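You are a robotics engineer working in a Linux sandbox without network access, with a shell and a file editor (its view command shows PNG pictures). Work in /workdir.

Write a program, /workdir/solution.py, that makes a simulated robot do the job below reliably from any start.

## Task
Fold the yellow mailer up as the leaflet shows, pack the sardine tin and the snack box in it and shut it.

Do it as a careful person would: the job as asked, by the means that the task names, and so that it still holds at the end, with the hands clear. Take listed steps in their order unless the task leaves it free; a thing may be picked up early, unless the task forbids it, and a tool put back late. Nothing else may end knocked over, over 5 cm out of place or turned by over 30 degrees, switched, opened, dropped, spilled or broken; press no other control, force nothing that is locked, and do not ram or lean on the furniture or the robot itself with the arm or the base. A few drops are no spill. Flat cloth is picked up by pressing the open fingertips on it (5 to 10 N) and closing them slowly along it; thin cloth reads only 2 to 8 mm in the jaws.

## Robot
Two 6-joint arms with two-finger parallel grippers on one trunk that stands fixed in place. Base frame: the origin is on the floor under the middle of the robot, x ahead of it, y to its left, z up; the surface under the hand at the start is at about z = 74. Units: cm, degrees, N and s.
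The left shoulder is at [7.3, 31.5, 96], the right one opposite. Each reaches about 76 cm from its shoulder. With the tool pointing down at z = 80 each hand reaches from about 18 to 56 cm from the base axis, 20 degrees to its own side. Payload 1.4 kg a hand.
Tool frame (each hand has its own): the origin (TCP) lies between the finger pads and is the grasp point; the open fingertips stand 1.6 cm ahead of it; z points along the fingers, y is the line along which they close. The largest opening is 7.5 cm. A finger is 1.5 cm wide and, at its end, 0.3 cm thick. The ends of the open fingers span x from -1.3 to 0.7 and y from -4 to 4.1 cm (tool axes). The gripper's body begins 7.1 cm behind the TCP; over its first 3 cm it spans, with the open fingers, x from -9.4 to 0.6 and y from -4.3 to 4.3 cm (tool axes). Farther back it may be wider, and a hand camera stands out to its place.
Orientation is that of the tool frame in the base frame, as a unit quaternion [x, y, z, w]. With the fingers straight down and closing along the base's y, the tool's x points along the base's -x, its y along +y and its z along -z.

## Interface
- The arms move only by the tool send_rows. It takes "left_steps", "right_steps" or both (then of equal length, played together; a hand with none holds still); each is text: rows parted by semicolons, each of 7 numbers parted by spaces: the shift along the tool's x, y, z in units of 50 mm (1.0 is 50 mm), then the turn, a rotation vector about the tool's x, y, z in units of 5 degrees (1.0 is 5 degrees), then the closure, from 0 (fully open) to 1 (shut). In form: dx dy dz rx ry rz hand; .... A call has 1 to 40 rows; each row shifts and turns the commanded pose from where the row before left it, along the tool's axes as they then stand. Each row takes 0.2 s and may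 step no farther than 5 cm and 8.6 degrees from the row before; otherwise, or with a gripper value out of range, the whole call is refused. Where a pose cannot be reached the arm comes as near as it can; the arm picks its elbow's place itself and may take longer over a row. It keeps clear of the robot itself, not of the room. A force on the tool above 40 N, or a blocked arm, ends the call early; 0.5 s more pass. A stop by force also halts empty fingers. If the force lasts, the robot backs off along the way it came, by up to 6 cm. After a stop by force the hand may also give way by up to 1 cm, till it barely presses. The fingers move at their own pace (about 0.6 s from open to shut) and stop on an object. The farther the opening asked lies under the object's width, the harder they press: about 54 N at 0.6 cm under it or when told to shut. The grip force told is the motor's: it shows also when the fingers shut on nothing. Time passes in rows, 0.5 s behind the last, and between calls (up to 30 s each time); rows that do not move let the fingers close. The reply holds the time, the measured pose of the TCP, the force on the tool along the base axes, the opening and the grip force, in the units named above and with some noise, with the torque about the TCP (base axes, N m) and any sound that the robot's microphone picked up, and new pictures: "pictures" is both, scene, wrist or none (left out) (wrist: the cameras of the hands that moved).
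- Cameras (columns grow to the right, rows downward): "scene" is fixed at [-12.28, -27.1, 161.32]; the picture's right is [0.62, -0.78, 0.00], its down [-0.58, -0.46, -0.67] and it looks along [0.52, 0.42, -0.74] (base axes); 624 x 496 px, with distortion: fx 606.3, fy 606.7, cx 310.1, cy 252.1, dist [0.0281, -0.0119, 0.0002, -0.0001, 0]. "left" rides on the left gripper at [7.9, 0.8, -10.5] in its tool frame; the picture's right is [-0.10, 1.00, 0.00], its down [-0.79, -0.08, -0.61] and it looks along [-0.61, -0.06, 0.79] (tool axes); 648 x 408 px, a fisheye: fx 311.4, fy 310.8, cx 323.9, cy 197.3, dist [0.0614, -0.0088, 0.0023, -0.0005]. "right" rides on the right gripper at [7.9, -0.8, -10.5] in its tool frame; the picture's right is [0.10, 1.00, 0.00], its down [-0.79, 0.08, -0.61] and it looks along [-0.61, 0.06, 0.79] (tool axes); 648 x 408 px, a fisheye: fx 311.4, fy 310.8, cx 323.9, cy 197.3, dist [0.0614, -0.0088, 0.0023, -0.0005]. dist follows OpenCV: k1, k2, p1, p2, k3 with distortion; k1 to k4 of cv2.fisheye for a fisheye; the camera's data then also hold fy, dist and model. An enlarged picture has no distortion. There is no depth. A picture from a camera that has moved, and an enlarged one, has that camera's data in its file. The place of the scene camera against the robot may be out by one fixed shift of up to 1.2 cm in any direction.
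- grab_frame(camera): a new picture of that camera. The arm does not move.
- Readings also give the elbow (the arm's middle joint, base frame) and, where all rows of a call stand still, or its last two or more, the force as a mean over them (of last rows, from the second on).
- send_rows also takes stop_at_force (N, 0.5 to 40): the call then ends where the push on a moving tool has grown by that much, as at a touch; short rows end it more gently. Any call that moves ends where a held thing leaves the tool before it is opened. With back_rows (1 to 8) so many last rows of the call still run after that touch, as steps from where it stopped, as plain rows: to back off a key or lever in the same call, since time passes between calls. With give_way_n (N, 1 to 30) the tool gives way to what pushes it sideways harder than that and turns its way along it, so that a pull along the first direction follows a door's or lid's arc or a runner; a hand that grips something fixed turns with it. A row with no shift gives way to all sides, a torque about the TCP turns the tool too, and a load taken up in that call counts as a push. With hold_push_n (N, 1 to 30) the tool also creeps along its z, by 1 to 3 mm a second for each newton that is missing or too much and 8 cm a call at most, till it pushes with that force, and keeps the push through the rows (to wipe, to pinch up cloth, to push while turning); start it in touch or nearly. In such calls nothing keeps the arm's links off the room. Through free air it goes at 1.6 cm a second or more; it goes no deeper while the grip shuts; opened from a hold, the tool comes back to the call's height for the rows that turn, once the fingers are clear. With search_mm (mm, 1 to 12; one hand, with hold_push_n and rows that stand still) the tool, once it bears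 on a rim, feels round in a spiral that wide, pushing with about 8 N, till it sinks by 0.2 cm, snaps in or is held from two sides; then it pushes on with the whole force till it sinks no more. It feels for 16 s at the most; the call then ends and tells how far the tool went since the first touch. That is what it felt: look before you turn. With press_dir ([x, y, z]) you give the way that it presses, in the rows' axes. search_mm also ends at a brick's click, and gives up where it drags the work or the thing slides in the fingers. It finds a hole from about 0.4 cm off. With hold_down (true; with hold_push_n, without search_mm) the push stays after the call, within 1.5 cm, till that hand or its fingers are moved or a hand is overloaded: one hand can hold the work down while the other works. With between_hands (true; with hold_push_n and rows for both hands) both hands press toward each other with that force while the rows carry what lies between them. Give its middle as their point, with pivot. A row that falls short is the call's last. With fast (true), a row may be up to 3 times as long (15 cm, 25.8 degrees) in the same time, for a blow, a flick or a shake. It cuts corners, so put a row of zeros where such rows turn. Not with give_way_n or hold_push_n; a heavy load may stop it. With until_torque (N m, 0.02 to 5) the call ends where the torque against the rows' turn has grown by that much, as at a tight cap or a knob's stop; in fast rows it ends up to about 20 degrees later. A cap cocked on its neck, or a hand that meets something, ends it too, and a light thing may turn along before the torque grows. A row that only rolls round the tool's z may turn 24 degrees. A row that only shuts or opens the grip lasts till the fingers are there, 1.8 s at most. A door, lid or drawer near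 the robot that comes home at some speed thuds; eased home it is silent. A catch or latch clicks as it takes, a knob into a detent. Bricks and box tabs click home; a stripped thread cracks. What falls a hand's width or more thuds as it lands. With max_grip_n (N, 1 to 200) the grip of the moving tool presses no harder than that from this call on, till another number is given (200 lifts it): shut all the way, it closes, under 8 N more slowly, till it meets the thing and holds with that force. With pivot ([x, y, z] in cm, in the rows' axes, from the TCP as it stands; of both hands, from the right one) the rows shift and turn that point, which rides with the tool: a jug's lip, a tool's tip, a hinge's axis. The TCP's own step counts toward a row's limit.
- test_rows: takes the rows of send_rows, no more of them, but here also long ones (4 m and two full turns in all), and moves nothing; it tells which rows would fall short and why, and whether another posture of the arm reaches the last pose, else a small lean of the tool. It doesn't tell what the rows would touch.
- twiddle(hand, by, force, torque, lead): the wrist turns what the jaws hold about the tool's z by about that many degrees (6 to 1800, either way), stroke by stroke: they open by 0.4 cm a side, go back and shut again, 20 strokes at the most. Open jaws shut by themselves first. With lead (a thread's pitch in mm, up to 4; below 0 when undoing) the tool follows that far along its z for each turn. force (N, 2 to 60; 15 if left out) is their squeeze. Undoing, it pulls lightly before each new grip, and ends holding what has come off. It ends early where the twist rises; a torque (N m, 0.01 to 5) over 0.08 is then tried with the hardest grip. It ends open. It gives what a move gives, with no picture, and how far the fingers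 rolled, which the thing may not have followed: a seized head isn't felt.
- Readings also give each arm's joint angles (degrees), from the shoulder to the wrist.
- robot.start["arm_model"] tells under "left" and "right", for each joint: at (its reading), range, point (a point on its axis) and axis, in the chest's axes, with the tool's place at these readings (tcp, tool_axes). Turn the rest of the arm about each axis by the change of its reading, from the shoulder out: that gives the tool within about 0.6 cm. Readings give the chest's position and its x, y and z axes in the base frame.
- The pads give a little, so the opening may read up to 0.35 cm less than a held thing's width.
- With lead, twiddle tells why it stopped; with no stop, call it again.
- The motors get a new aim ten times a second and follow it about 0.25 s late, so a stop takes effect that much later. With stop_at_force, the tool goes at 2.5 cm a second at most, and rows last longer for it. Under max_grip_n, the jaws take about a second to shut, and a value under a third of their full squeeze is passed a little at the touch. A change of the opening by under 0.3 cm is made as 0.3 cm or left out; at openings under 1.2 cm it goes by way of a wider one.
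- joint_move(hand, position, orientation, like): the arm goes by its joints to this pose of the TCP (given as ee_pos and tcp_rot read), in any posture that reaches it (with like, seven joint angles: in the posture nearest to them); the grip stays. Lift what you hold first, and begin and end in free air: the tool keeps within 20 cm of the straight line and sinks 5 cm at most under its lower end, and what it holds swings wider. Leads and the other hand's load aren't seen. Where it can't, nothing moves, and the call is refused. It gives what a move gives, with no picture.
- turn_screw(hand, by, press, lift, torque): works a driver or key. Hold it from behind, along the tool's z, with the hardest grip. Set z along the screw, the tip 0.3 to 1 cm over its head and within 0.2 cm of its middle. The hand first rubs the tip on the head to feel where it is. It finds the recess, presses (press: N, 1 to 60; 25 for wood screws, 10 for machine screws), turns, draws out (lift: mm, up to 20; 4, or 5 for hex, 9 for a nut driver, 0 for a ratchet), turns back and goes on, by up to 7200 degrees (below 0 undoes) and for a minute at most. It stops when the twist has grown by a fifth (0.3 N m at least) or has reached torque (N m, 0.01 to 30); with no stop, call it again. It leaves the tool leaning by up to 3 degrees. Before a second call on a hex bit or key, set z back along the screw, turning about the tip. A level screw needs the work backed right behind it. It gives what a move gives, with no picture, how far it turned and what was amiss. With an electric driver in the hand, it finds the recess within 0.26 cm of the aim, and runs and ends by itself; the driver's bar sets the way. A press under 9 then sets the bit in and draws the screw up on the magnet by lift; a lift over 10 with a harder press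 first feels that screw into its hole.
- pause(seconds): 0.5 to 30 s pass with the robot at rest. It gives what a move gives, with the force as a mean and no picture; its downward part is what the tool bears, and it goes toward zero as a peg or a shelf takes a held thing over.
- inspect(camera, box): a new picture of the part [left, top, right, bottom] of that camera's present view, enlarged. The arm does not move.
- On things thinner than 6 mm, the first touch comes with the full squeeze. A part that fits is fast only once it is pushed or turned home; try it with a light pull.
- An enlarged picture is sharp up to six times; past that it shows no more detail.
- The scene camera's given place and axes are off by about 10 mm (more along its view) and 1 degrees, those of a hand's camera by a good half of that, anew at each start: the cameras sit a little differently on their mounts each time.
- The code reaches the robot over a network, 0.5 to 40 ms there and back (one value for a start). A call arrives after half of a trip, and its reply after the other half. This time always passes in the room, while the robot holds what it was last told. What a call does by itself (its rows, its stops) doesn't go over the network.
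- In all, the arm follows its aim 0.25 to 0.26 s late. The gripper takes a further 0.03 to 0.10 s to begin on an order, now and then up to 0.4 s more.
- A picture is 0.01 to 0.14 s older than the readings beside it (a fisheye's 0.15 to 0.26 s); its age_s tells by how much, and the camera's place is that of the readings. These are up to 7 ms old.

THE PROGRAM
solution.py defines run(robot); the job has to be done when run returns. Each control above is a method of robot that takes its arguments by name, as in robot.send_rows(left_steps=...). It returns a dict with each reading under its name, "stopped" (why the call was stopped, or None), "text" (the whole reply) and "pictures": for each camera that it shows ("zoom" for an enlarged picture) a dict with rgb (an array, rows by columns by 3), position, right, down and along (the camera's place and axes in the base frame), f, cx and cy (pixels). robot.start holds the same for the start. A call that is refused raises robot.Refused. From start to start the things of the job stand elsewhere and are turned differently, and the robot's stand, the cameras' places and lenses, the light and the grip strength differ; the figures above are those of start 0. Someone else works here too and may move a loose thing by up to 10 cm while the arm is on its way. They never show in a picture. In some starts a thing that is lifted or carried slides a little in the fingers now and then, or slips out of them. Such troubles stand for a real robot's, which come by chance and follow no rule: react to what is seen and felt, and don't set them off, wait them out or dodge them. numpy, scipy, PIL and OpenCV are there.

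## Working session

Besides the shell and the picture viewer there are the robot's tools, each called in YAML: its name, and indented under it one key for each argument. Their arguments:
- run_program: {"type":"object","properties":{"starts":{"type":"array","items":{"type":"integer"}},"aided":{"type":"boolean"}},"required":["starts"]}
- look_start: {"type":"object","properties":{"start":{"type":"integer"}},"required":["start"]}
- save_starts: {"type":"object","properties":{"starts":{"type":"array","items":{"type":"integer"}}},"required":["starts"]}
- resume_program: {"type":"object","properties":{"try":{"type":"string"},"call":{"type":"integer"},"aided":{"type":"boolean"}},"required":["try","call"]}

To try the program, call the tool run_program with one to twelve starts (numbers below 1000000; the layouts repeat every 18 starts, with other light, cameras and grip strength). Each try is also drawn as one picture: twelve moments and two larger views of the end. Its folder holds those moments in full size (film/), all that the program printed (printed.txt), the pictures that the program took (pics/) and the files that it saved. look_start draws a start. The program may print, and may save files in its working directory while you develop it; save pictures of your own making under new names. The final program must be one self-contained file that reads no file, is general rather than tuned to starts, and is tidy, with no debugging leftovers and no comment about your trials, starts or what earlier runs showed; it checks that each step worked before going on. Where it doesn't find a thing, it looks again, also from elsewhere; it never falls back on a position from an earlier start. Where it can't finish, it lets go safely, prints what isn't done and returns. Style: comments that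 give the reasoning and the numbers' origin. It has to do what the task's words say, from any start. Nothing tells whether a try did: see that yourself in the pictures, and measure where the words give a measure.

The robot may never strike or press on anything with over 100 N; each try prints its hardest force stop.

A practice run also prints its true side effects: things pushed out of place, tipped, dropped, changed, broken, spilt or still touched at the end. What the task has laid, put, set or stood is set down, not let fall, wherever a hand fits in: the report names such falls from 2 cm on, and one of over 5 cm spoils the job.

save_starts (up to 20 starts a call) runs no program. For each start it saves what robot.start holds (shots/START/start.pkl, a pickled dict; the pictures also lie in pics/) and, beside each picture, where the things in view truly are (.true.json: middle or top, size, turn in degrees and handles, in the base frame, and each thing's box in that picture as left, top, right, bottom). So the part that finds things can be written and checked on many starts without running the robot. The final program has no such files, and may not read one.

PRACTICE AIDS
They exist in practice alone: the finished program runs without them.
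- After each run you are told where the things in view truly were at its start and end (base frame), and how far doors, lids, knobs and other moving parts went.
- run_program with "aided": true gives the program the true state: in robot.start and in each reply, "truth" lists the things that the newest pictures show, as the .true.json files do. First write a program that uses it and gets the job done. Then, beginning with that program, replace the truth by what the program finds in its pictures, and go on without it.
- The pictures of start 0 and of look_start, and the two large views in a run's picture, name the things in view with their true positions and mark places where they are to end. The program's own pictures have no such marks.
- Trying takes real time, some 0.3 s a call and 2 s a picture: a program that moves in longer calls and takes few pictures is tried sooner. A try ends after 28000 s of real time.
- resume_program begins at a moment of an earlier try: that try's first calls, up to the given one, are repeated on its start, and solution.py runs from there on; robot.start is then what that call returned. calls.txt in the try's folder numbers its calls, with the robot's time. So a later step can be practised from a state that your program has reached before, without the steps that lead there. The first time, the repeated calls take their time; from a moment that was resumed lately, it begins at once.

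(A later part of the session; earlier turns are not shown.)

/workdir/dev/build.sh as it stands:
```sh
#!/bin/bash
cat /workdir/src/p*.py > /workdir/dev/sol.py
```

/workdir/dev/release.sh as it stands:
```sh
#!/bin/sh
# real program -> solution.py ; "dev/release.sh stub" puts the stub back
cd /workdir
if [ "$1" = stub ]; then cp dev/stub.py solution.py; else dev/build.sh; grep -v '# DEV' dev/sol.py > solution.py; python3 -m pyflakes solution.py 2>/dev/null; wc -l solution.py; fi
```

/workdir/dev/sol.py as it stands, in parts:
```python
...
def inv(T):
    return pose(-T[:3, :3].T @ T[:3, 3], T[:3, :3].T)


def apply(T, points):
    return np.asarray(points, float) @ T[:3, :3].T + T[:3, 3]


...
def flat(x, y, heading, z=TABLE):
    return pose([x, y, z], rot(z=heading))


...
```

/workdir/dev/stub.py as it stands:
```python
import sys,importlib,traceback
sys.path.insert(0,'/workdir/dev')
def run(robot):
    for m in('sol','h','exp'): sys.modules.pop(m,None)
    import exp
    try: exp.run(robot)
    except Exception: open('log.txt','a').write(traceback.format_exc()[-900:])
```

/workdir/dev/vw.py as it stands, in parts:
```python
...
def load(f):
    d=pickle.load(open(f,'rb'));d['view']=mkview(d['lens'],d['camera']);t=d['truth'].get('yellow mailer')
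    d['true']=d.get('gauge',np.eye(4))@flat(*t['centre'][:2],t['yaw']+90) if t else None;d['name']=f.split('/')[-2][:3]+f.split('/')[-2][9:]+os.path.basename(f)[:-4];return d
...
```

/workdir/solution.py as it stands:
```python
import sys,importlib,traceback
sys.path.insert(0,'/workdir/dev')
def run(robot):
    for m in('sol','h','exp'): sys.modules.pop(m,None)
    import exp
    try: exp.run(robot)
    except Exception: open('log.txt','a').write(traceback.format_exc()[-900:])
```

```bash
cd /workdir; grep -n 'SAVED 1[3-6]' runs/087_start40/log.txt; n=$(grep 'SAVED 15' runs/087_start40/log.txt | awk '{print $3}'); W=170 dev/lg 87 40 $n | head -120
```

```text
422:SAVED 13 512
456:SAVED 14 551
489:SAVED 15 588
503:SAVED 16 604
#588 fold_wing:1336 t852 R(-2.2,-27.2,13.9) o3.0 | lW93 rW95 dM(0.3,-0.1,-1)
SAVED 15 588
#589 place_backstop:1346 t852 R(-2.2,-27.2,13.8) o3.0 | lW93 rW95 dM(0.3,-0.1,-1)
#590 place_backstop:1347 t856 R(9.9,-1.2,4.1)e(-0.0,0.0,0.5) o0.0 | BW89 lW93 rW95 dM(0.3,-0.1,-1)
#591 place_backstop:1348 t858 R(6.9,-1.3,3.1) o0.0 | BW90 FW90 lW93 rW95 dM(0.1,-0.1,-1)
#592 locate:1024 t859 L(-6.0,7.8,20.4) o7.49 | BW90 FW90 lW93 rW95 dM(0.1,-0.1,-1)
  MEASURE err(-0.14,0.15,0.4) prior(-0.1,0.1,1) lid 0>1.8/-0.2 tuck 0>5.9/-0.6 158 0.7 
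#595 fold_tuck:1371 t865 L(6.2,9.3,24.5) o3.89 | BW90 FW90 lW93 rW95 dM(0.1,-0.1,-0)
#596 fold_tuck:1372 t866 L(6.3,5.3,21.8) o3.89 | BW90 FW90 lW93 rW95 dM(0.1,-0.1,-0)
#597 fold_tuck:1372 t867 L(6.3,5.2,21.6)F(-6,-1,-0) o3.89 | BW90 FW90 lW93 rW95 dM(0.1,-0.1,-0)
#599 jaws t871 L(6.2,5.2,21.4) o0.23 | BW90 FW90 lW93 rW95 dM(0.0,-0.2,-0)
#600 fold_tuck:1376 t875 L(2.8,5.1,19.0) o0.23 | BW90 lW93 L4 rW95 T76 dM(0.1,-0.1,-1)
#602 fold_tuck:1378 t881 L(4.1,5.2,20.6) o0.23 | BW90 FW90 lW93 rW95 T43 dM(0.1,-0.4,-0)
#603 jaws t882 L(4.2,5.2,20.6) o3.04 | BW90 FW90 lW93 rW95 T41 dM(0.1,-0.4,-0)
#604 fold_tuck:1380 t883 L(0.5,12.7,24.3) o3.04 | BW90 FW90 lW93 rW95 dM(0.1,-0.4,-0)
SAVED 16 604
#605 locate:1024 t887 L(-6.0,8.0,20.2) o7.49 | BW90 FW90 lW93 rW95 T41 dM(0.1,-0.4,-0)
  MEASURE err(-0.32,0.04,0.1) prior(-0.1,0.4,0) lid 2>3.0/0.6 tuck 41>39.7/41.4 140 0.63 
#608 tuck_in:1439 t893 L(5.5,-3.0,23.3)F(-8,6,-4) o7.49 | BW90 FW90 rW95 T41 dM(0.3,-0.0,-0)
#609 tuck_in:1440 t894 L(4.0,-3.0,21.7) o7.49 | BW90 FW90 rW95 T41 dM(0.3,-0.0,-0)
#610 tuck_in:1440 t894 L(4.0,-3.0,21.7) o7.49 | BW90 FW90 rW95 T41 dM(0.3,-0.0,-0)
#611 tuck_in:1440 t895 L(3.9,-2.9,21.8) o7.49 | BW90 FW90 rW95 T41 dM(0.3,-0.0,-0)
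#612 push:1435 t896 L(1.0,-3.0,20.9)e(0.4,0.0,0.6)F(-4,5,-2) o7.49 R(7.1,-0.9,3.1) o0.0 | BW91 FW90 L9 rW95 T45 dM(0.3,-0.0,-0)
#613 push:1435 t897 L(1.0,-3.0,20.9)e(0.3,-0.0,0.6) o7.49 R(7.2,-1.0,3.2)F(-5,-1,3) o0.0 | BW91 FW90 L9 rW95 T46 dM(0.3,-0.0,-0)
#614 push:1435 t898 L(-1.7,-3.1,19.0)F(4,-1,4) o7.46 R(7.2,-0.9,3.2) o0.0 | BW91 FW90 L19 rW95 T57 dM(0.3,-0.0,-0)
#615 push:1435 t899 L(-3.5,-3.1,17.4) o7.49 R(7.2,-0.9,3.1) o0.0 | BW91 FW90 L28 rW95 T60 dM(0.3,-0.0,-0)
#616 push:1435 t900 L(-4.8,-3.0,15.3)e(-0.4,0.0,-0.3)F(-4,4,2) o7.49 R(7.0,-0.9,3.0) o0.0 | BW91 FW90 L36 rW95 T67 dM(0.3,-0.0,-0)
#617 push:1435 t901 L(-5.0,-2.9,13.9)e(-0.3,0.1,-0.1)F(-1,1,5) o7.19 R(7.1,-0.8,3.0) o0.0 | BW91 FW90 L40 rW95 T77 dM(0.3,-0.0,-0)
#618 push:1435 t902 L(-4.7,-2.8,12.6) o6.8 R(7.1,-0.8,3.0) o0.0 | BW91 FW90 lW93 L42 rW95 T92 dM(0.2,-0.1,-0)
#619 push:1435 t903 L(-3.8,-2.8,11.8)F(-4,2,4) o6.44 R(7.1,-0.9,3.0) o0.0 | BW91 FW90 lW93 L42 rW95 T111 dM(0.2,-0.2,-0)
#620 push:1435 t904 L(-4.0,-3.1,11.9) o5.21 R(7.0,-0.9,3.0) o0.0 | BW91 FW90 lW93 L42 rW95 T108 dM(0.2,-0.2,1)
#621 push:1435 t906 L(-3.6,-3.2,11.6) o4.69 R(6.9,-1.0,3.0) o0.0 | BW91 FW90 lW93 L43 rW95 T116 dM(0.1,-0.3,1)
#622 push:1435 t907 L(-4.2,-3.3,10.3) o4.69 R(7.0,-0.9,3.0) o0.0 | BW91 FW90 lW93 L50 rW95 T116 dM(0.1,-0.3,1)
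#623 push:1435 t908 L(-4.5,-3.2,8.7) o4.69 R(7.0,-0.9,3.1) o0.0 | BW91 FW90 lW93 L58 rW95 T116 dM(0.1,-0.3,1)
#624 push:1435 t909 L(-4.5,-3.3,7.3)e(0.3,-0.1,0.3) o4.69 R(7.1,-0.9,3.2) o0.0 | BW91 FW90 L66 rW95 T116 dM(0.3,-0.4,1)
#625 push:1435 t911 L(-4.9,-3.6,7.7)e(0.7,-0.6,0.7)F(-4,4,4) o6.07 R(7.6,-0.9,3.2)e(0.4,-0.0,0.1) o0.0 | BW91 FW90 L66 rW95 T105 dM(0.6,-0.4,1)
#626 push:1435 t912 L(-4.8,-3.6,7.6)e(0.8,-0.6,0.6)F(-3,2,5) o5.81 R(7.6,-0.9,3.3)e(0.4,0.0,0.2) o0.0 | BW91 FW90 L66 rW95 T108 dM(0.6,-0.4,1)
#627 push:1435 t913 L(-5.9,-3.6,7.2)e(0.3,-0.6,0.3)F(-4,3,5) o6.14 R(7.0,-0.9,3.2) o0.0 | BW91 FW90 L76 rW95 T101 dM(0.2,-0.4,1)
#628 push:1435 t913 L(-5.9,-3.5,7.2)e(0.3,-0.5,0.3)F(-2,1,6) o6.14 R(7.0,-0.9,3.2) o0.0 | BW91 FW90 L76 rW95 T101 dM(0.2,-0.4,1)
#629 push:1435 t914 L(-6.5,-3.5,7.3)e(0.3,-0.5,0.7)F(-1,-0,8) o7.23 R(7.2,-0.9,3.2) o0.0 | BW91 FW90 L77 rW95 T100 dM(0.4,-0.4,1)
#630 push:1435 t915 L(-6.5,-3.5,7.2)e(0.3,-0.5,0.6)F(-5,2,8) o7.23 R(7.2,-0.9,3.2) o0.0 | BW91 FW90 L77 rW95 T100 dM(0.4,-0.4,1)
#631 push:1435 t917 L(-6.7,-3.6,7.2)e(0.3,-0.6,0.9)F(-2,-1,10) o7.49 R(7.2,-0.9,3.2) o0.0 | BW91 FW90 L77 rW95 T100 dM(0.4,-0.4,1)
#632 push:1435 t917 L(-6.8,-3.5,7.2)e(0.2,-0.5,0.9)F(-2,-3,14) o7.49 R(7.2,-0.9,3.2) o0.0 | BW91 FW90 L77 rW95 T100 dM(0.4,-0.4,1)
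#633 tuck_in:1458 t919 L(-7.0,-3.1,15.3) o7.49 | BW91 FW90 L77 rW95 T100 dM(0.4,-0.4,1)
#634 locate:1024 t921 L(-5.9,8.0,20.2)F(4,-3,2) o7.49 | BW91 FW90 L77 rW95 T100 dM(0.3,-0.4,1)
  MEASURE err(-0.14,0.29,-0.1) prior(-0.3,0.4,-1) lid 86>79.8/76.7 tuck 90>86.3/99.7 174 0.8 
#637 shut:1392 t924 L(-3.4,-0.0,12.0) o2.05 | BW91 FW90 L77 rW95 T100 dM(0.1,-0.3,0)
#638 shut:1393 t925 L(-3.4,-0.1,9.9) o2.05 | BW91 FW90 L77 rW95 T100 dM(0.1,-0.3,0)
#639 shut:1393 t926 L(-3.6,0.0,9.7)F(-5,4,-1) o2.05 | BW91 FW90 L77 rW95 T100 dM(0.1,-0.3,0)
#640 shut:1393 t926 L(-3.6,0.1,9.8) o2.05 | BW91 FW90 L77 rW95 T100 dM(0.1,-0.3,0)
#641 shut:1395 t928 L(-3.9,0.2,8.8)e(-0.4,0.2,2.2)F(-1,2,16) o2.05 | BW91 FW90 L78 rW95 T99 dM(0.1,-0.3,0)
#642 shut:1395 t929 L(-4.0,0.2,8.5)e(-0.5,0.2,1.9)F(-0,0,23) o2.05 | BW91 FW90 L79 rW95 T99 dM(0.1,-0.3,0)
#643 shut:1397 t930 L(-3.8,0.1,9.3)e(-0.3,0.1,0.3) o2.05 | BW91 FW90 L78 rW95 T99 dM(0.1,-0.3,0)
#644 remove_backstop:1352 t932 R(9.6,-18.8,7.9) o0.0 | BW91 FW90 L78 rW95 T99 dM(0.1,-0.3,0)
#645 remove_backstop:1353 t935 R(-2.2,-27.0,13.9) o3.04 | BW91 FW90 L78 rW95 T99 dM(0.1,-0.3,0)
TROUBLE shut the lid | the lid doesn't go down ['shut:1400']
#646 jaws t936 L(-3.5,0.0,9.5)e(-0.0,0.0,0.5) o4.06 | BW91 FW90 L78 rW95 T99 dM(0.1,-0.3,0)
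#647 withdraw:1661 t939 L(-3.5,3.0,25.2) o4.06 | FW90 L78 rW95 T99 dM(0.1,-0.3,0)
#649 jaws t942 R(-2.2,-27.0,13.9) o5.05 | BW91 FW90 L78 rW95 T99 dM(0.1,-0.3,0)
#650 withdraw:1661 t945 R(-5.3,-32.4,28.2) o5.05 | rW95 dM(0.1,-0.3,0)
#652 locate:1024 t949 L(-6.0,7.8,20.4) o7.49 | BW91 FW90 L78 rW95 T99 dM(0.1,-0.3,0)
  MEASURE err(-0.20,0.18,-0.6) prior(-0.1,0.3,-0) lid 80>80.4/77.5 tuck 86>85.8/99.3 195 0.77 
#656 place_backstop:1346 t954 R(-2.2,-27.0,14.0) o3.0 | FW90 L78 rW95 T99 dM(0.2,-0.2,1)
#657 place_backstop:1347 t958 R(9.7,-1.4,3.8)e(-0.2,-0.2,0.2) o0.0 | BW91 L78 rW95 T99 dM(0.2,-0.2,1)
#658 place_backstop:1348 t959 R(6.9,-1.4,3.0)F(5,1,-5) o0.0 | BW91 FW90 L78 rW95 T99 dM(0.1,-0.2,-0)
#659 place_backstop:1348 t960 R(6.9,-1.3,3.0) o0.0 | BW91 FW90 L78 rW95 T99 dM(0.1,-0.2,-0)
#660 locate:1024 t962 L(-6.1,7.7,20.1)e(-0.2,-0.3,-0.1)F(-5,4,-3) o7.49 | BW91 FW90 L78 rW95 T99 dM(0.1,-0.2,-0)
  MEASURE err(-0.22,0.07,0.2) prior(-0.1,0.2,0) lid 80>80.5/77.5 tuck 86>85.5/99.4 168 0.76 
#663 shut:1392 t965 L(-3.6,-0.2,12.1)F(-4,4,-2) o2.01 | BW91 FW90 L78 rW95 T99 dM(0.2,-0.1,-0)
#664 shut:1393 t966 L(-3.7,-0.1,10.0)F(-6,5,-1) o2.01 | BW91 FW90 L78 rW95 T99 dM(0.1,-0.1,-0)
#665 shut:1393 t967 L(-3.5,-0.1,10.0)F(5,-5,-0) o2.01 | BW91 FW90 L77 rW95 T99 dM(0.1,-0.1,-0)
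#666 shut:1395 t968 L(-4.0,0.2,8.7)e(-0.5,0.2,2.1)F(1,-1,17) o2.01 | BW91 FW90 L79 rW95 T99 dM(0.1,-0.1,-0)
#667 shut:1395 t970 L(-4.1,0.2,8.5)e(-0.6,0.2,1.9)F(-1,1,23) o2.01 | BW91 FW90 L79 rW95 T99 dM(0.1,-0.1,-0)
#668 shut:1397 t970 L(-3.6,0.1,9.2)F(5,-4,-0) o2.01 | BW91 FW90 L78 rW95 T99 dM(0.1,-0.1,-0)
#669 remove_backstop:1352 t972 R(10.1,-19.0,8.1)F(-4,3,-0) o0.0 | BW91 FW90 L78 rW95 T99 dM(0.1,-0.1,-0)
#670 remove_backstop:1353 t975 R(-2.2,-27.2,14.0) o3.0 | BW91 FW90 L78 rW95 T99 dM(0.1,-0.1,-0)
TROUBLE shut the lid | the lid doesn't go down ['shut:1400']
#671 jaws t976 L(-3.4,-0.0,9.2) o3.99 | BW91 FW90 L78 rW95 T99 dM(-0.2,-0.0,1)
#672 withdraw:1661 t979 L(-3.4,3.1,24.9)F(-6,3,-3) o3.99 | FW90 L78 rW95 T99 dM(-0.2,-0.0,1)
#674 jaws t982 R(-2.3,-27.1,13.9) o5.02 | FW90 L78 rW95 T99 dM(-0.2,-0.0,1)
#675 withdraw:1661 t985 R(-5.6,-32.4,28.3) o5.02 | rW95 dM(-0.2,-0.0,1)
#677 locate:1024 t989 L(-6.2,7.9,20.2)F(-4,4,-2) o7.49 | BW91 FW90 L78 rW95 T99 dM(-0.2,-0.0,1)
  MEASURE err(-0.23,0.01,-0.4) prior(0.2,0.0,-1) lid 81>80.8/78.3 tuck 85>86.4/98.9 199 0.82 
#681 place_backstop:1346 t994 R(-2.2,-27.3,13.9)e(-0.2,-0.3,-0.1) o3.0 | FW90 L78 rW95 T99 dM(0.2,-0.0,0)
#682 place_backstop:1347 t998 R(9.8,-1.3,3.8) o0.0 | BW91 L78 rW95 T99 dM(0.2,-0.0,0)
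#683 place_backstop:1348 t999 R(6.9,-1.4,3.0) o0.0 | BW91 FW90 L78 rW95 T99 dM(0.1,-0.0,0)
#684 place_backstop:1348 t1000 R(6.9,-1.2,3.1) o0.0 | BW91 FW90 L78 rW95 T99 dM(0.1,-0.0,-1)
#685 locate:1024 t1002 L(-5.8,7.9,20.1)F(-5,4,-1) o7.49 | BW91 FW90 L78 rW95 T99 dM(0.1,-0.0,-1)
  MEASURE err(-0.24,0.10,0.2) prior(-0.1,0.0,1) lid 81>80.8/78.1 tuck 86>86.3/98.9 175 0.81 
#688 shut:1392 t1005 L(-3.5,-0.1,11.9)F(-5,4,-1) o2.05 | BW91 FW90 L78 rW95 T99 dM(0.2,-0.1,-0)
#689 shut:1393 t1006 L(-3.6,-0.1,9.9) o2.05 | BW91 FW90 L78 rW95 T99 dM(0.2,-0.1,-0)
#690 shut:1393 t1007 L(-3.6,-0.1,9.9) o2.05 | BW91 FW90 L78 rW95 T99 dM(0.2,-0.1,-0)
#691 shut:1393 t1007 L(-3.6,0.0,9.7)F(-4,3,-0) o2.05 | BW91 FW90 L78 rW95 T99 dM(0.2,-0.1,-0)
#692 shut:1395 t1009 L(-3.9,0.2,8.7)e(-0.4,0.2,2.1)F(-1,1,16) o2.05 | BW91 FW90 L79 rW95 T99 dM(0.2,-0.1,-0)
#693 shut:1395 t1010 L(-4.0,0.2,8.5)e(-0.5,0.2,1.9)F(-2,1,23) o2.05 | BW91 FW90 L79 rW95 T98 dM(0.2,-0.1,-0) sar[38.4, -3.5, 75.3],-97
#694 shut:1397 t1011 L(-3.7,0.2,9.3)e(-0.2,0.2,0.3) o2.05 | BW91 FW90 L79 rW95 T99 dM(0.2,-0.1,-0)
#695 remove_backstop:1352 t1013 R(10.0,-19.1,8.0)F(6,-3,-1) o0.0 | BW91 FW90 L79 rW95 T99 dM(0.2,-0.1,-0)
#696 remove_backstop:1353 t1016 R(-2.1,-27.2,14.0) o3.0 | BW91 FW90 L79 rW95 T99 dM(0.2,-0.1,-0)
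TROUBLE shut the lid | the lid doesn't go down ['shut:1400']
#697 jaws t1017 L(-3.6,0.2,9.3)e(-0.1,0.2,0.3) o4.03 | BW91 FW90 L79 rW95 T99 dM(0.2,-0.1,-0)
#698 withdraw:1661 t1020 L(-3.5,3.0,24.8) o4.03 | FW90 L79 rW95 T99 dM(0.2,-0.1,-0)
#700 jaws t1023 R(-2.2,-27.2,13.9) o5.02 | FW90 L79 rW95 T99 dM(0.2,-0.1,-0)
#701 withdraw:1661 t1026 R(-5.4,-32.6,28.2) o5.02 | rW95 dM(0.2,-0.1,-0)
#703 locate:1024 t1029 L(-6.1,7.8,20.4)F(-4,4,-2) o7.49 | BW91 FW90 L79 rW95 T99 dM(0.2,-0.1,-0)
  MEASURE err(-0.14,0.06,0.3) prior(-0.2,0.1,0) lid 81>81.2/78.6 tuck 86>85.1/98.7 203 0.78 
#707 place_backstop:1346 t1034 R(-2.1,-27.0,14.0) o3.0 | FW90 L79 rW95 T99 dM(0.1,-0.1,-0)
#708 place_backstop:1347 t1038 R(9.8,-1.3,3.9) o0.0 | BW91 L79 rW95 T99 dM(0.1,-0.1,-0)
#709 place_backstop:1348 t1040 R(6.8,-1.4,3.1)F(6,0,-4) o0.0 | BW91 FW90 L78 rW95 T99 dM(0.0,-0.1,-0)
#710 place_backstop:1348 t1040 R(6.8,-1.2,3.0)F(6,-0,-3) o0.0 | BW91 FW90 L78 rW95 T99 dM(0.0,-0.1,-0)
#711 locate:1024 t1043 L(-5.8,7.8,20.2)F(-4,4,-3) o7.49 | BW91 FW90 L78 rW95 T99 dM(0.0,-0.1,-0)
  MEASURE err(-0.33,0.08,-0.3) prior(-0.0,0.1,0) lid 81>81.2/78.5 tuck 85>86.5/98.7 160 0.77 
#714 shut:1392 t1046 L(-3.5,-0.1,11.8) o2.01 | BW91 FW90 L78 rW95 T99 dM(0.3,-0.1,0)
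#715 shut:1393 t1046 L(-3.7,-0.0,9.8)F(4,-3,0) o2.01 | BW91 FW90 L78 rW95 T99 dM(0.3,-0.1,0)
#716 shut:1393 t1047 L(-3.6,0.0,9.8) o2.01 | BW91 FW90 L78 rW95 T99 dM(0.3,-0.1,0)
#717 shut:1393 t1048 L(-3.6,-0.1,9.8) o2.01 | BW91 FW90 L78 rW95 T99 dM(0.3,-0.1,0)
#718 shut:1395 t1050 L(-3.9,0.3,8.6)e(-0.4,0.3,2.0)F(-1,0,15) o2.01 | BW91 FW90 L79 rW95 T98 dM(0.3,-0.1,0)
#719 shut:1395 t1051 L(-4.0,0.3,8.4)e(-0.5,0.3,1.8)F(-3,1,21) o2.01 | BW91 FW90 L80 rW95 T98 dM(0.3,-0.1,0)
#720 shut:1397 t1052 L(-3.4,0.1,9.4)e(0.1,0.1,0.4) o2.01 | BW91 FW90 L79 rW95 T98 dM(0.3,-0.1,0)
#721 remove_backstop:1352 t1054 R(10.3,-19.0,8.0)F(6,-3,-2) o0.0 | BW91 FW90 L79 rW95 T98 dM(0.3,-0.1,0)
#722 remove_backstop:1353 t1056 R(-2.2,-27.2,13.8) o3.0 | BW91 FW90 L79 rW95 T98 dM(0.3,-0.1,0)
```

```bash
cd /workdir; cat > /tmp/it.py <<'E'
import sys,glob,pickle
sys.path.insert(0,'/workdir/dev')
from sol import *
np.set_printoptions(suppress=True,precision=2,linewidth=200)
d=sys.argv[1]
for f in sorted(glob.glob(f'/workdir/runs/{d}/v*.pkl')):
    n=int(f.split('/v')[-1][:3])
    if n<int(sys.argv[2]): continue
    D=pickle.load(open(f,'rb'));T=D['truth'];m=T['yellow mailer'];B=flat(*m['centre'][:2],m['yaw']+90)
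    o=f"{n} {D['tag']}"
    for k in('sardine tin','snack box'):
        t=T[k];p=apply(inv(B),t['centre']);o+=f" | {k[:3]} {p} yaw {(t['yaw']-m['yaw']+90)%180-90:.0f} tilt {t['tilt']} sz {t.get('size')}"
    print(o,'L',T['lid']['now'])
E
dev/py /tmp/it.py 087_start40 440; grep -n 'pack\|deliver' runs/087_start40/log.txt | tail -30 | cut -c1-170
```

```text
457 locate | sar [-7.92 50.25  1.  ] yaw 88 tilt 0 sz [10.4, 5.6, 2.0] | sna [-6.04 60.91  1.  ] yaw 88 tilt 0 sz [11.5, 5.2, 2.0] L 0.4
461 pick | sar [-7.92 50.25  1.  ] yaw 88 tilt 0 sz [10.4, 5.6, 2.0] | sna [-6.04 60.91  1.  ] yaw 88 tilt 0 sz [11.5, 5.2, 2.0] L 0.4
464 pick | sar [-7.92 50.25  1.  ] yaw 88 tilt 0 sz [10.4, 5.6, 2.0] | sna [-6.04 60.91  1.  ] yaw 88 tilt 0 sz [11.5, 5.2, 2.0] L 0.4
482 locate | sar [-0.5   0.11  1.3 ] yaw -1 tilt 0 sz [10.4, 5.6, 2.0] | sna [-5.84 60.91  1.  ] yaw 88 tilt 0 sz [11.5, 5.2, 2.0] L -1.5
485 locate | sar [-0.5   0.11  1.3 ] yaw -1 tilt 0 sz [10.4, 5.6, 2.0] | sna [-5.84 60.91  1.  ] yaw 88 tilt 0 sz [11.5, 5.2, 2.0] L -1.5
489 pick | sar [-0.5   0.11  1.3 ] yaw -1 tilt 0 sz [10.4, 5.6, 2.0] | sna [-5.84 60.91  1.  ] yaw 88 tilt 0 sz [11.5, 5.2, 2.0] L -1.5
492 pick | sar [-0.5   0.11  1.3 ] yaw -1 tilt 0 sz [10.4, 5.6, 2.0] | sna [-5.84 60.91  1.  ] yaw 88 tilt 0 sz [11.5, 5.2, 2.0] L -1.5
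512 locate | sar [-0.5   0.11  1.3 ] yaw -1 tilt 0 sz [10.4, 5.6, 2.0] | sna [-0.39  0.31  3.3 ] yaw 0 tilt 0 sz [11.5, 5.2, 2.0] L -1.5
515 locate | sar [-0.5   0.11  1.3 ] yaw -1 tilt 0 sz [10.4, 5.6, 2.0] | sna [-0.39  0.31  3.3 ] yaw 0 tilt 0 sz [11.5, 5.2, 2.0] L -1.5
527 locate | sar [-0.5  0.1  1.3] yaw -1 tilt 0 sz [10.4, 5.6, 2.0] | sna [-0.4  0.4  3.3] yaw 0 tilt 0 sz [11.5, 5.2, 2.0] L -1.1
550 locate | sar [-0.52  0.15  1.3 ] yaw -1 tilt 0 sz [10.4, 5.6, 2.0] | sna [-0.44  0.36  3.3 ] yaw 0 tilt 0 sz [11.5, 5.2, 2.0] L -0.4
554 locate | sar [-0.52  0.15  1.3 ] yaw -1 tilt 0 sz [10.4, 5.6, 2.0] | sna [-0.44  0.36  3.3 ] yaw 0 tilt 0 sz [11.5, 5.2, 2.0] L -0.4
568 locate | sar [-0.68 -0.52  1.3 ] yaw -1 tilt 0 sz [10.4, 5.6, 2.0] | sna [0.17 3.61 3.3 ] yaw -2 tilt 0 sz [11.5, 5.2, 2.0] L -0.4
587 locate | sar [-0.63 -0.58  1.3 ] yaw 0 tilt 0 sz [10.4, 5.6, 2.0] | sna [0.07 3.53 3.3 ] yaw -1 tilt 0 sz [11.5, 5.2, 2.0] L -0.9
594 locate | sar [-0.63 -0.58  1.3 ] yaw -1 tilt 0 sz [10.4, 5.6, 2.0] | sna [0.17 3.55 3.3 ] yaw -2 tilt 0 sz [11.5, 5.2, 2.0] L -0.2
607 locate | sar [-0.63 -0.58  1.3 ] yaw 0 tilt 0 sz [10.4, 5.6, 2.0] | sna [0.17 3.55 3.3 ] yaw -2 tilt 0 sz [11.5, 5.2, 2.0] L 0.6
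636 locate | sar [-0.74 -0.58  1.3 ] yaw -1 tilt 0 sz [10.4, 5.6, 2.0] | sna [0.3  3.85 3.7 ] yaw 0 tilt 25 sz [11.5, 5.2, 2.0] L 76.7
654 locate | sar [-0.72 -0.78  1.3 ] yaw -1 tilt 0 sz [10.4, 5.6, 2.0] | sna [0.3  3.85 3.7 ] yaw -1 tilt 25 sz [11.5, 5.2, 2.0] L 77.5
662 locate | sar [-0.82 -0.71  1.3 ] yaw -1 tilt 0 sz [10.4, 5.6, 2.0] | sna [0.22 3.96 3.6 ] yaw 0 tilt 25 sz [11.5, 5.2, 2.0] L 77.5
679 locate | sar [-0.7  -0.98  1.3 ] yaw -1 tilt 0 sz [10.4, 5.6, 2.0] | sna [0.31 3.75 3.6 ] yaw 0 tilt 25 sz [11.5, 5.2, 2.0] L 78.3
687 locate | sar [-0.7  -0.89  1.3 ] yaw 0 tilt 0 sz [10.4, 5.6, 2.0] | sna [0.24 3.76 3.6 ] yaw 0 tilt 25 sz [11.5, 5.2, 2.0] L 78.1
705 locate | sar [-0.68 -0.99  1.3 ] yaw 0 tilt 0 sz [10.4, 5.6, 2.0] | sna [0.26 3.66 3.6 ] yaw 0 tilt 25 sz [11.5, 5.2, 2.0] L 78.6
713 locate | sar [-0.78 -1.    1.3 ] yaw 0 tilt 0 sz [10.4, 5.6, 2.0] | sna [0.14 3.75 3.6 ] yaw 0 tilt 25 sz [11.5, 5.2, 2.0] L 78.5
731 locate | sar [-0.77 -1.1   1.3 ] yaw 0 tilt 0 sz [10.4, 5.6, 2.0] | sna [0.16 3.65 3.6 ] yaw 0 tilt 25 sz [11.5, 5.2, 2.0] L 78.9
739 locate | sar [-0.76 -1.2   1.3 ] yaw -1 tilt 0 sz [10.4, 5.6, 2.0] | sna [0.27 3.56 3.6 ] yaw -1 tilt 25 sz [11.5, 5.2, 2.0] L 78.8
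751 locate | sar [-0.76 -1.2   1.3 ] yaw -1 tilt 0 sz [10.4, 5.6, 2.0] | sna [0.14 2.94 3.3 ] yaw 0 tilt 0 sz [11.5, 5.2, 2.0] L 91.3
31:#58 deliver:1555 t71 L(-1.0,47.2,1.3) o5.54 |  dM(0.0,0.1,0)
32:#59 deliver:1556 t73 L(-1.0,47.1,0.3) o5.54 |  dM(0.0,0.1,0) sar[31.0, 46.7, 75.1],-1
42:#73 deliver:1553 t92 R(3.2,-2.0,4.4) o5.02 |  dM(0.0,0.1,0) sna[37.5, -2.3, 79.0],179
43:#74 deliver:1554 t92 R(3.2,-2.0,4.4) o5.02 |  dM(0.0,0.1,0)
44:#75 deliver:1554 t93 R(3.3,-2.1,4.4) o5.02 |  dM(0.0,0.1,0)
45:#76 deliver:1555 t94 R(3.1,-2.2,1.4) o5.02 |  dM(0.0,0.1,0) sna[37.3, -2.4, 76.0],179
46:#77 deliver:1555 t95 R(3.1,-2.2,1.4) o5.02 |  dM(0.0,0.1,0)
47:#78 deliver:1555 t96 R(3.3,-2.2,1.4) o5.02 |  dM(0.0,0.1,0)
48:#79 deliver:1556 t97 R(3.3,-2.2,0.7) o5.02 |  dM(0.0,0.1,0)
61:#97 deliver:1553 t121 L(1.5,58.0,4.5) o5.08 |  dM(0.0,0.0,0) sna[32.9, 57.8, 79.2],179
62:#98 deliver:1554 t122 L(1.5,58.0,4.5) o5.08 |  dM(0.0,0.0,0)
63:#99 deliver:1554 t122 L(1.5,58.0,4.5) o5.08 |  dM(0.0,0.0,0)
64:#100 deliver:1555 t124 L(1.6,58.0,1.4) o5.08 |  dM(0.0,0.0,0) sna[33.1, 57.9, 76.1],179
65:#101 deliver:1556 t125 L(1.2,57.7,0.2)e(-0.4,-0.4,-0.1) o5.08 |  dM(0.0,0.0,0) sna[32.7, 57.5, 75.0],179
384:#470 deliver:1553 t696 L(-0.1,0.2,8.6)e(-0.1,0.2,-0.4)F(-6,6,-2) o5.58 | BW89 FW90 dM(0.3,-0.0,1) sar[39.2, -3.2, 82.9],-90
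385:#471 deliver:1554 t697 L(-0.1,0.2,8.6)e(-0.1,0.2,-0.4) o5.58 | BW89 FW90 dM(0.3,-0.0,1)
386:#472 deliver:1554 t698 L(-0.1,0.1,8.7)e(-0.1,0.1,-0.3) o5.58 | BW89 FW90 dM(0.3,-0.0,1)
387:#473 deliver:1554 t698 L(-0.1,0.1,8.7)e(-0.1,0.1,-0.3) o5.58 | BW89 FW90 dM(0.3,-0.0,1)
388:#474 deliver:1555 t700 L(0.1,-0.1,2.1)e(0.1,-0.1,0.4)F(3,-4,-2) o5.58 | BW89 FW90 dM(0.3,-0.0,1) sar[39.4, -3.4, 76.4],-90
389:#475 deliver:1555 t701 L(-0.1,0.0,1.7) o5.58 | BW89 FW90 dM(0.3,-0.0,1)t1
390:#476 deliver:1556 t702 L(-0.2,0.1,1.1)e(-0.2,0.1,0.5)F(-4,4,4) o5.58 | BW89 FW90 dM(0.3,-0.0,1)
393:#479 pack:1605 t707 L(-2.1,27.4,14.0)e(-0.1,0.4,-0.0) o2.97 | rW6 dM(0.1,-0.0,1)
409:#500 deliver:1553 t733 L(-0.2,0.0,8.9)F(-6,6,-1) o5.08 | BW89 FW90 dM(0.2,0.0,0) sna[39.0, -3.2, 83.3],91
410:#501 deliver:1554 t734 L(-0.1,-0.0,8.8) o5.08 | BW89 FW90 dM(0.2,0.0,0)
411:#502 deliver:1554 t735 L(-0.1,-0.0,8.7) o5.08 | BW89 FW90 dM(0.2,0.0,0)
412:#503 deliver:1554 t735 L(0.0,0.2,8.7) o5.08 | BW89 FW90 dM(0.2,0.0,0)
413:#504 deliver:1555 t737 L(0.0,0.0,4.2)e(0.0,0.0,0.5) o5.08 | BW89 FW90 dM(0.2,0.0,0) sna[39.3, -3.1, 78.6],91
414:#505 deliver:1555 t737 L(0.1,0.1,3.8) o5.08 | BW89 FW90 dM(0.2,0.0,0)
415:#506 deliver:1556 t739 L(-0.3,0.2,2.9)e(-0.3,0.2,0.3) o5.08 | BW89 FW90 dM(0.2,0.0,0) sna[39.1, -3.0, 77.4],91
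418:#509 pack:1605 t743 L(-2.1,27.1,14.1) o3.0 | rW6 dM(0.2,0.0,0)
```

```bash
cd /workdir; W=190 dev/lg 87 40 548 572; ls runs/087_start40 | head -20; grep -i -n 'someone\|moved' runs/087_start40/*.txt | head
```

```text
#548 locate:1024 t793 L(-5.8,7.9,20.4)F(-5,2,-3) o7.46 | rW95 dM(0.2,-0.2,0)
  MEASURE err(-0.18,0.15,-0.5) prior(-0.2,0.2,-0) right wing 93>90.1/95.0 122 0.56 
#551 fold_wing:1336 t796 L(-2.3,27.1,14.0)F(-5,-2,-2) o2.97 | rW95 dM(0.2,-0.2,0)
SAVED 14 551
#552 locate:1024 t798 R(-4.2,-9.1,20.1) o7.49 | FW90 rW95 dM(0.2,-0.2,0)
  MEASURE err(-0.29,0.05,0.3) prior(-0.2,0.2,-0) 113 0.57 
#555 take_hold:1100 t801 R(-6.4,-4.3,8.4) o3.0 | BW90 FW90 rW95 dM(0.3,-0.1,-0)
#556 take_hold:1101 t802 R(-6.4,-4.2,2.4) o3.0 | BW90 FW90 rW95 dM(0.3,-0.1,-0)
#557 take_hold:1101 t803 R(-6.3,-4.3,2.4) o3.0 | BW90 FW90 rW95 dM(0.3,-0.1,-0)
#558 take_hold:1101 t804 R(-6.2,-4.2,2.5) o3.0 | BW90 FW90 rW95 dM(0.3,-0.1,-0)
#560 jaws t806 R(-6.1,-4.1,2.5) o0.2 | BW90 FW90 rW95 dM(-0.0,0.0,-0) sar[39.3, -2.4, 75.3],-96 sna[40.5, 1.6, 77.3],82
#561 carry:1118 t807 R(-6.2,-4.3,2.7)F(2,2,-5) o0.2 | BW90 FW90 rW95 dM(-0.1,-0.1,-0)t1
#562 carry:1120 t809 R(-6.3,-4.3,2.8) o0.2 | BW90 FW90 rW95 dM(-0.4,-0.1,1)t1 sar[38.8, -9.9, 75.5],-93 sna[39.9, -5.8, 77.4],86
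#563 carry:1121 t809 R(-6.3,-4.3,2.5) o0.2 | BW90 FW90 rW95 dM(-0.3,-0.1,1)
#564 carry:1121 t810 R(-6.2,-4.3,2.5) o0.2 | BW90 FW90 rW95 dM(-0.2,-0.2,1)
#565 carry:1121 t811 R(-6.2,-4.3,2.5) o0.2 | BW90 FW90 rW95 dM(-0.2,-0.2,1)
#566 locate:1024 t813 L(-5.7,8.3,20.2)e(-0.3,-0.1,-0.1)F(-4,5,-3) o7.46 | BW90 FW90 rW95 dM(-0.1,-0.0,1)
  MEASURE err(0.01,0.24,-0.8) prior(0.1,-0.0,-1) lid -1>0.3/-0.4 93 0.63 
#569 fold_wing:1319 t817 L(2.0,22.0,11.9) o4.98 | BW90 FW90 rW95 dM(-0.0,-0.1,1)
#570 fold_wing:1321 t818 L(8.2,17.1,11.5)F(-7,-2,1) o4.98 | BW90 FW90 rW95 dM(-0.0,-0.2,1)
#571 fold_wing:1322 t822 L(5.7,6.3,11.8)e(1.8,0.2,0.1)F(-6,4,2) o4.19 | FW91 lW142 L-5 dM(0.4,-0.7,-1)
#572 fold_wing:1323 t823 L(6.7,5.5,11.4)e(0.4,0.3,-0.2) o3.2 | FW90 lW147 L-2 dM(0.4,-0.7,-1)
0.state
1.state
10.state
11.state
12.state
13.state
14.state
15.state
16.state
17.state
2.state
3.state
4.state
5.state
6.state
7.state
8.state
9.state
calls.txt
film
```

```bash
cd /workdir; ls runs/087_start40 | grep -v 'state\|pkl'; grep -n 'sna\[' runs/087_start40/log.txt | awk -F'|' '{print substr($1,1,40) $2}' | tail -22 | cut -c1-150; sed -n '553,562p' runs/087_start40/calls.txt | cut -c1-200
```

```text
calls.txt
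film
film.png
log.txt
pics
printed.txt
solution.py
2:#6 rest:946 t4 R(29.9,-38.0,94.0) o7.4  sar[45.8, 15.1, 75.3],-86 sna[53.3, -36.1, 75.0],-92
42:#73 deliver:1553 t92 R(3.2,-2.0,4.4)   dM(0.0,0.1,0) sna[37.5, -2.3, 79.0],179
45:#76 deliver:1555 t94 R(3.1,-2.2,1.4)   dM(0.0,0.1,0) sna[37.3, -2.4, 76.0],179
61:#97 deliver:1553 t121 L(1.5,58.0,4.5)  dM(0.0,0.0,0) sna[32.9, 57.8, 79.2],179
64:#100 deliver:1555 t124 L(1.6,58.0,1.4  dM(0.0,0.0,0) sna[33.1, 57.9, 76.1],179
65:#101 deliver:1556 t125 L(1.2,57.7,0.2  dM(0.0,0.0,0) sna[32.7, 57.5, 75.0],179
409:#500 deliver:1553 t733 L(-0.2,0.0,8. BW89 FW90 dM(0.2,0.0,0) sna[39.0, -3.2, 83.3],91
413:#504 deliver:1555 t737 L(0.0,0.0,4.2 BW89 FW90 dM(0.2,0.0,0) sna[39.3, -3.1, 78.6],91
415:#506 deliver:1556 t739 L(-0.3,0.2,2. BW89 FW90 dM(0.2,0.0,0) sna[39.1, -3.0, 77.4],91
431:#523 carry:1120 t756 L(-6.1,4.1,2.8) BW89 FW90 dM(-0.2,-0.2,-1)t1 sar[39.4, 1.4, 75.4],-91 sna[39.5, 1.7, 77.4],90
446:#541 carry:1120 t786 L(-5.8,4.4,2.8) BW90 FW90 rW95 dM(0.4,0.4,2)t1 sar[40.0, -1.3, 75.5],-96 sna[40.0, -1.1, 77.5],85
463:#560 jaws t806 R(-6.1,-4.1,2.5) o0.2 BW90 FW90 rW95 dM(-0.0,0.0,-0) sar[39.3, -2.4, 75.3],-96 sna[40.5, 1.6, 77.3],82
465:#562 carry:1120 t809 R(-6.3,-4.3,2.8 BW90 FW90 rW95 dM(-0.4,-0.1,1)t1 sar[38.8, -9.9, 75.5],-93 sna[39.9, -5.8, 77.4],86
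481:#580 carry:1120 t843 R(-6.3,-4.6,2.8 BW89 FW90 lW93 rW95 dM(-0.1,-0.5,-0)t1 sar[39.1, -2.8, 75.5],-97 sna[40.4, 1.3, 77.5],82
637:#744 shut:1395 t1090 L(-3.8,0.2,6.5) BW91 FW89 L91 rW95 T88 dM(0.2,0.0,1) sna[39.4, 0.4, 77.3],83
553 798.9 s send_rows
554 798.9 s grab_frame
555 801.4 s send_rows
556 802.5 s send_rows
557 803.2 s send_rows
558 804.2 s send_rows
559 805.1 s send_rows
560 805.8 s send_rows
561 806.6 s send_rows
562 808.7 s send_rows
```

```bash
cd /workdir; dev/release.sh; grep -n 'DEV\|calibrate.rms' solution.py; head -5 solution.py; python3 -c "import solution"; cp solution.py bak/release088.py
```

```text
1687 solution.py
import re
from collections import namedtuple
from contextlib import suppress
from itertools import product
```

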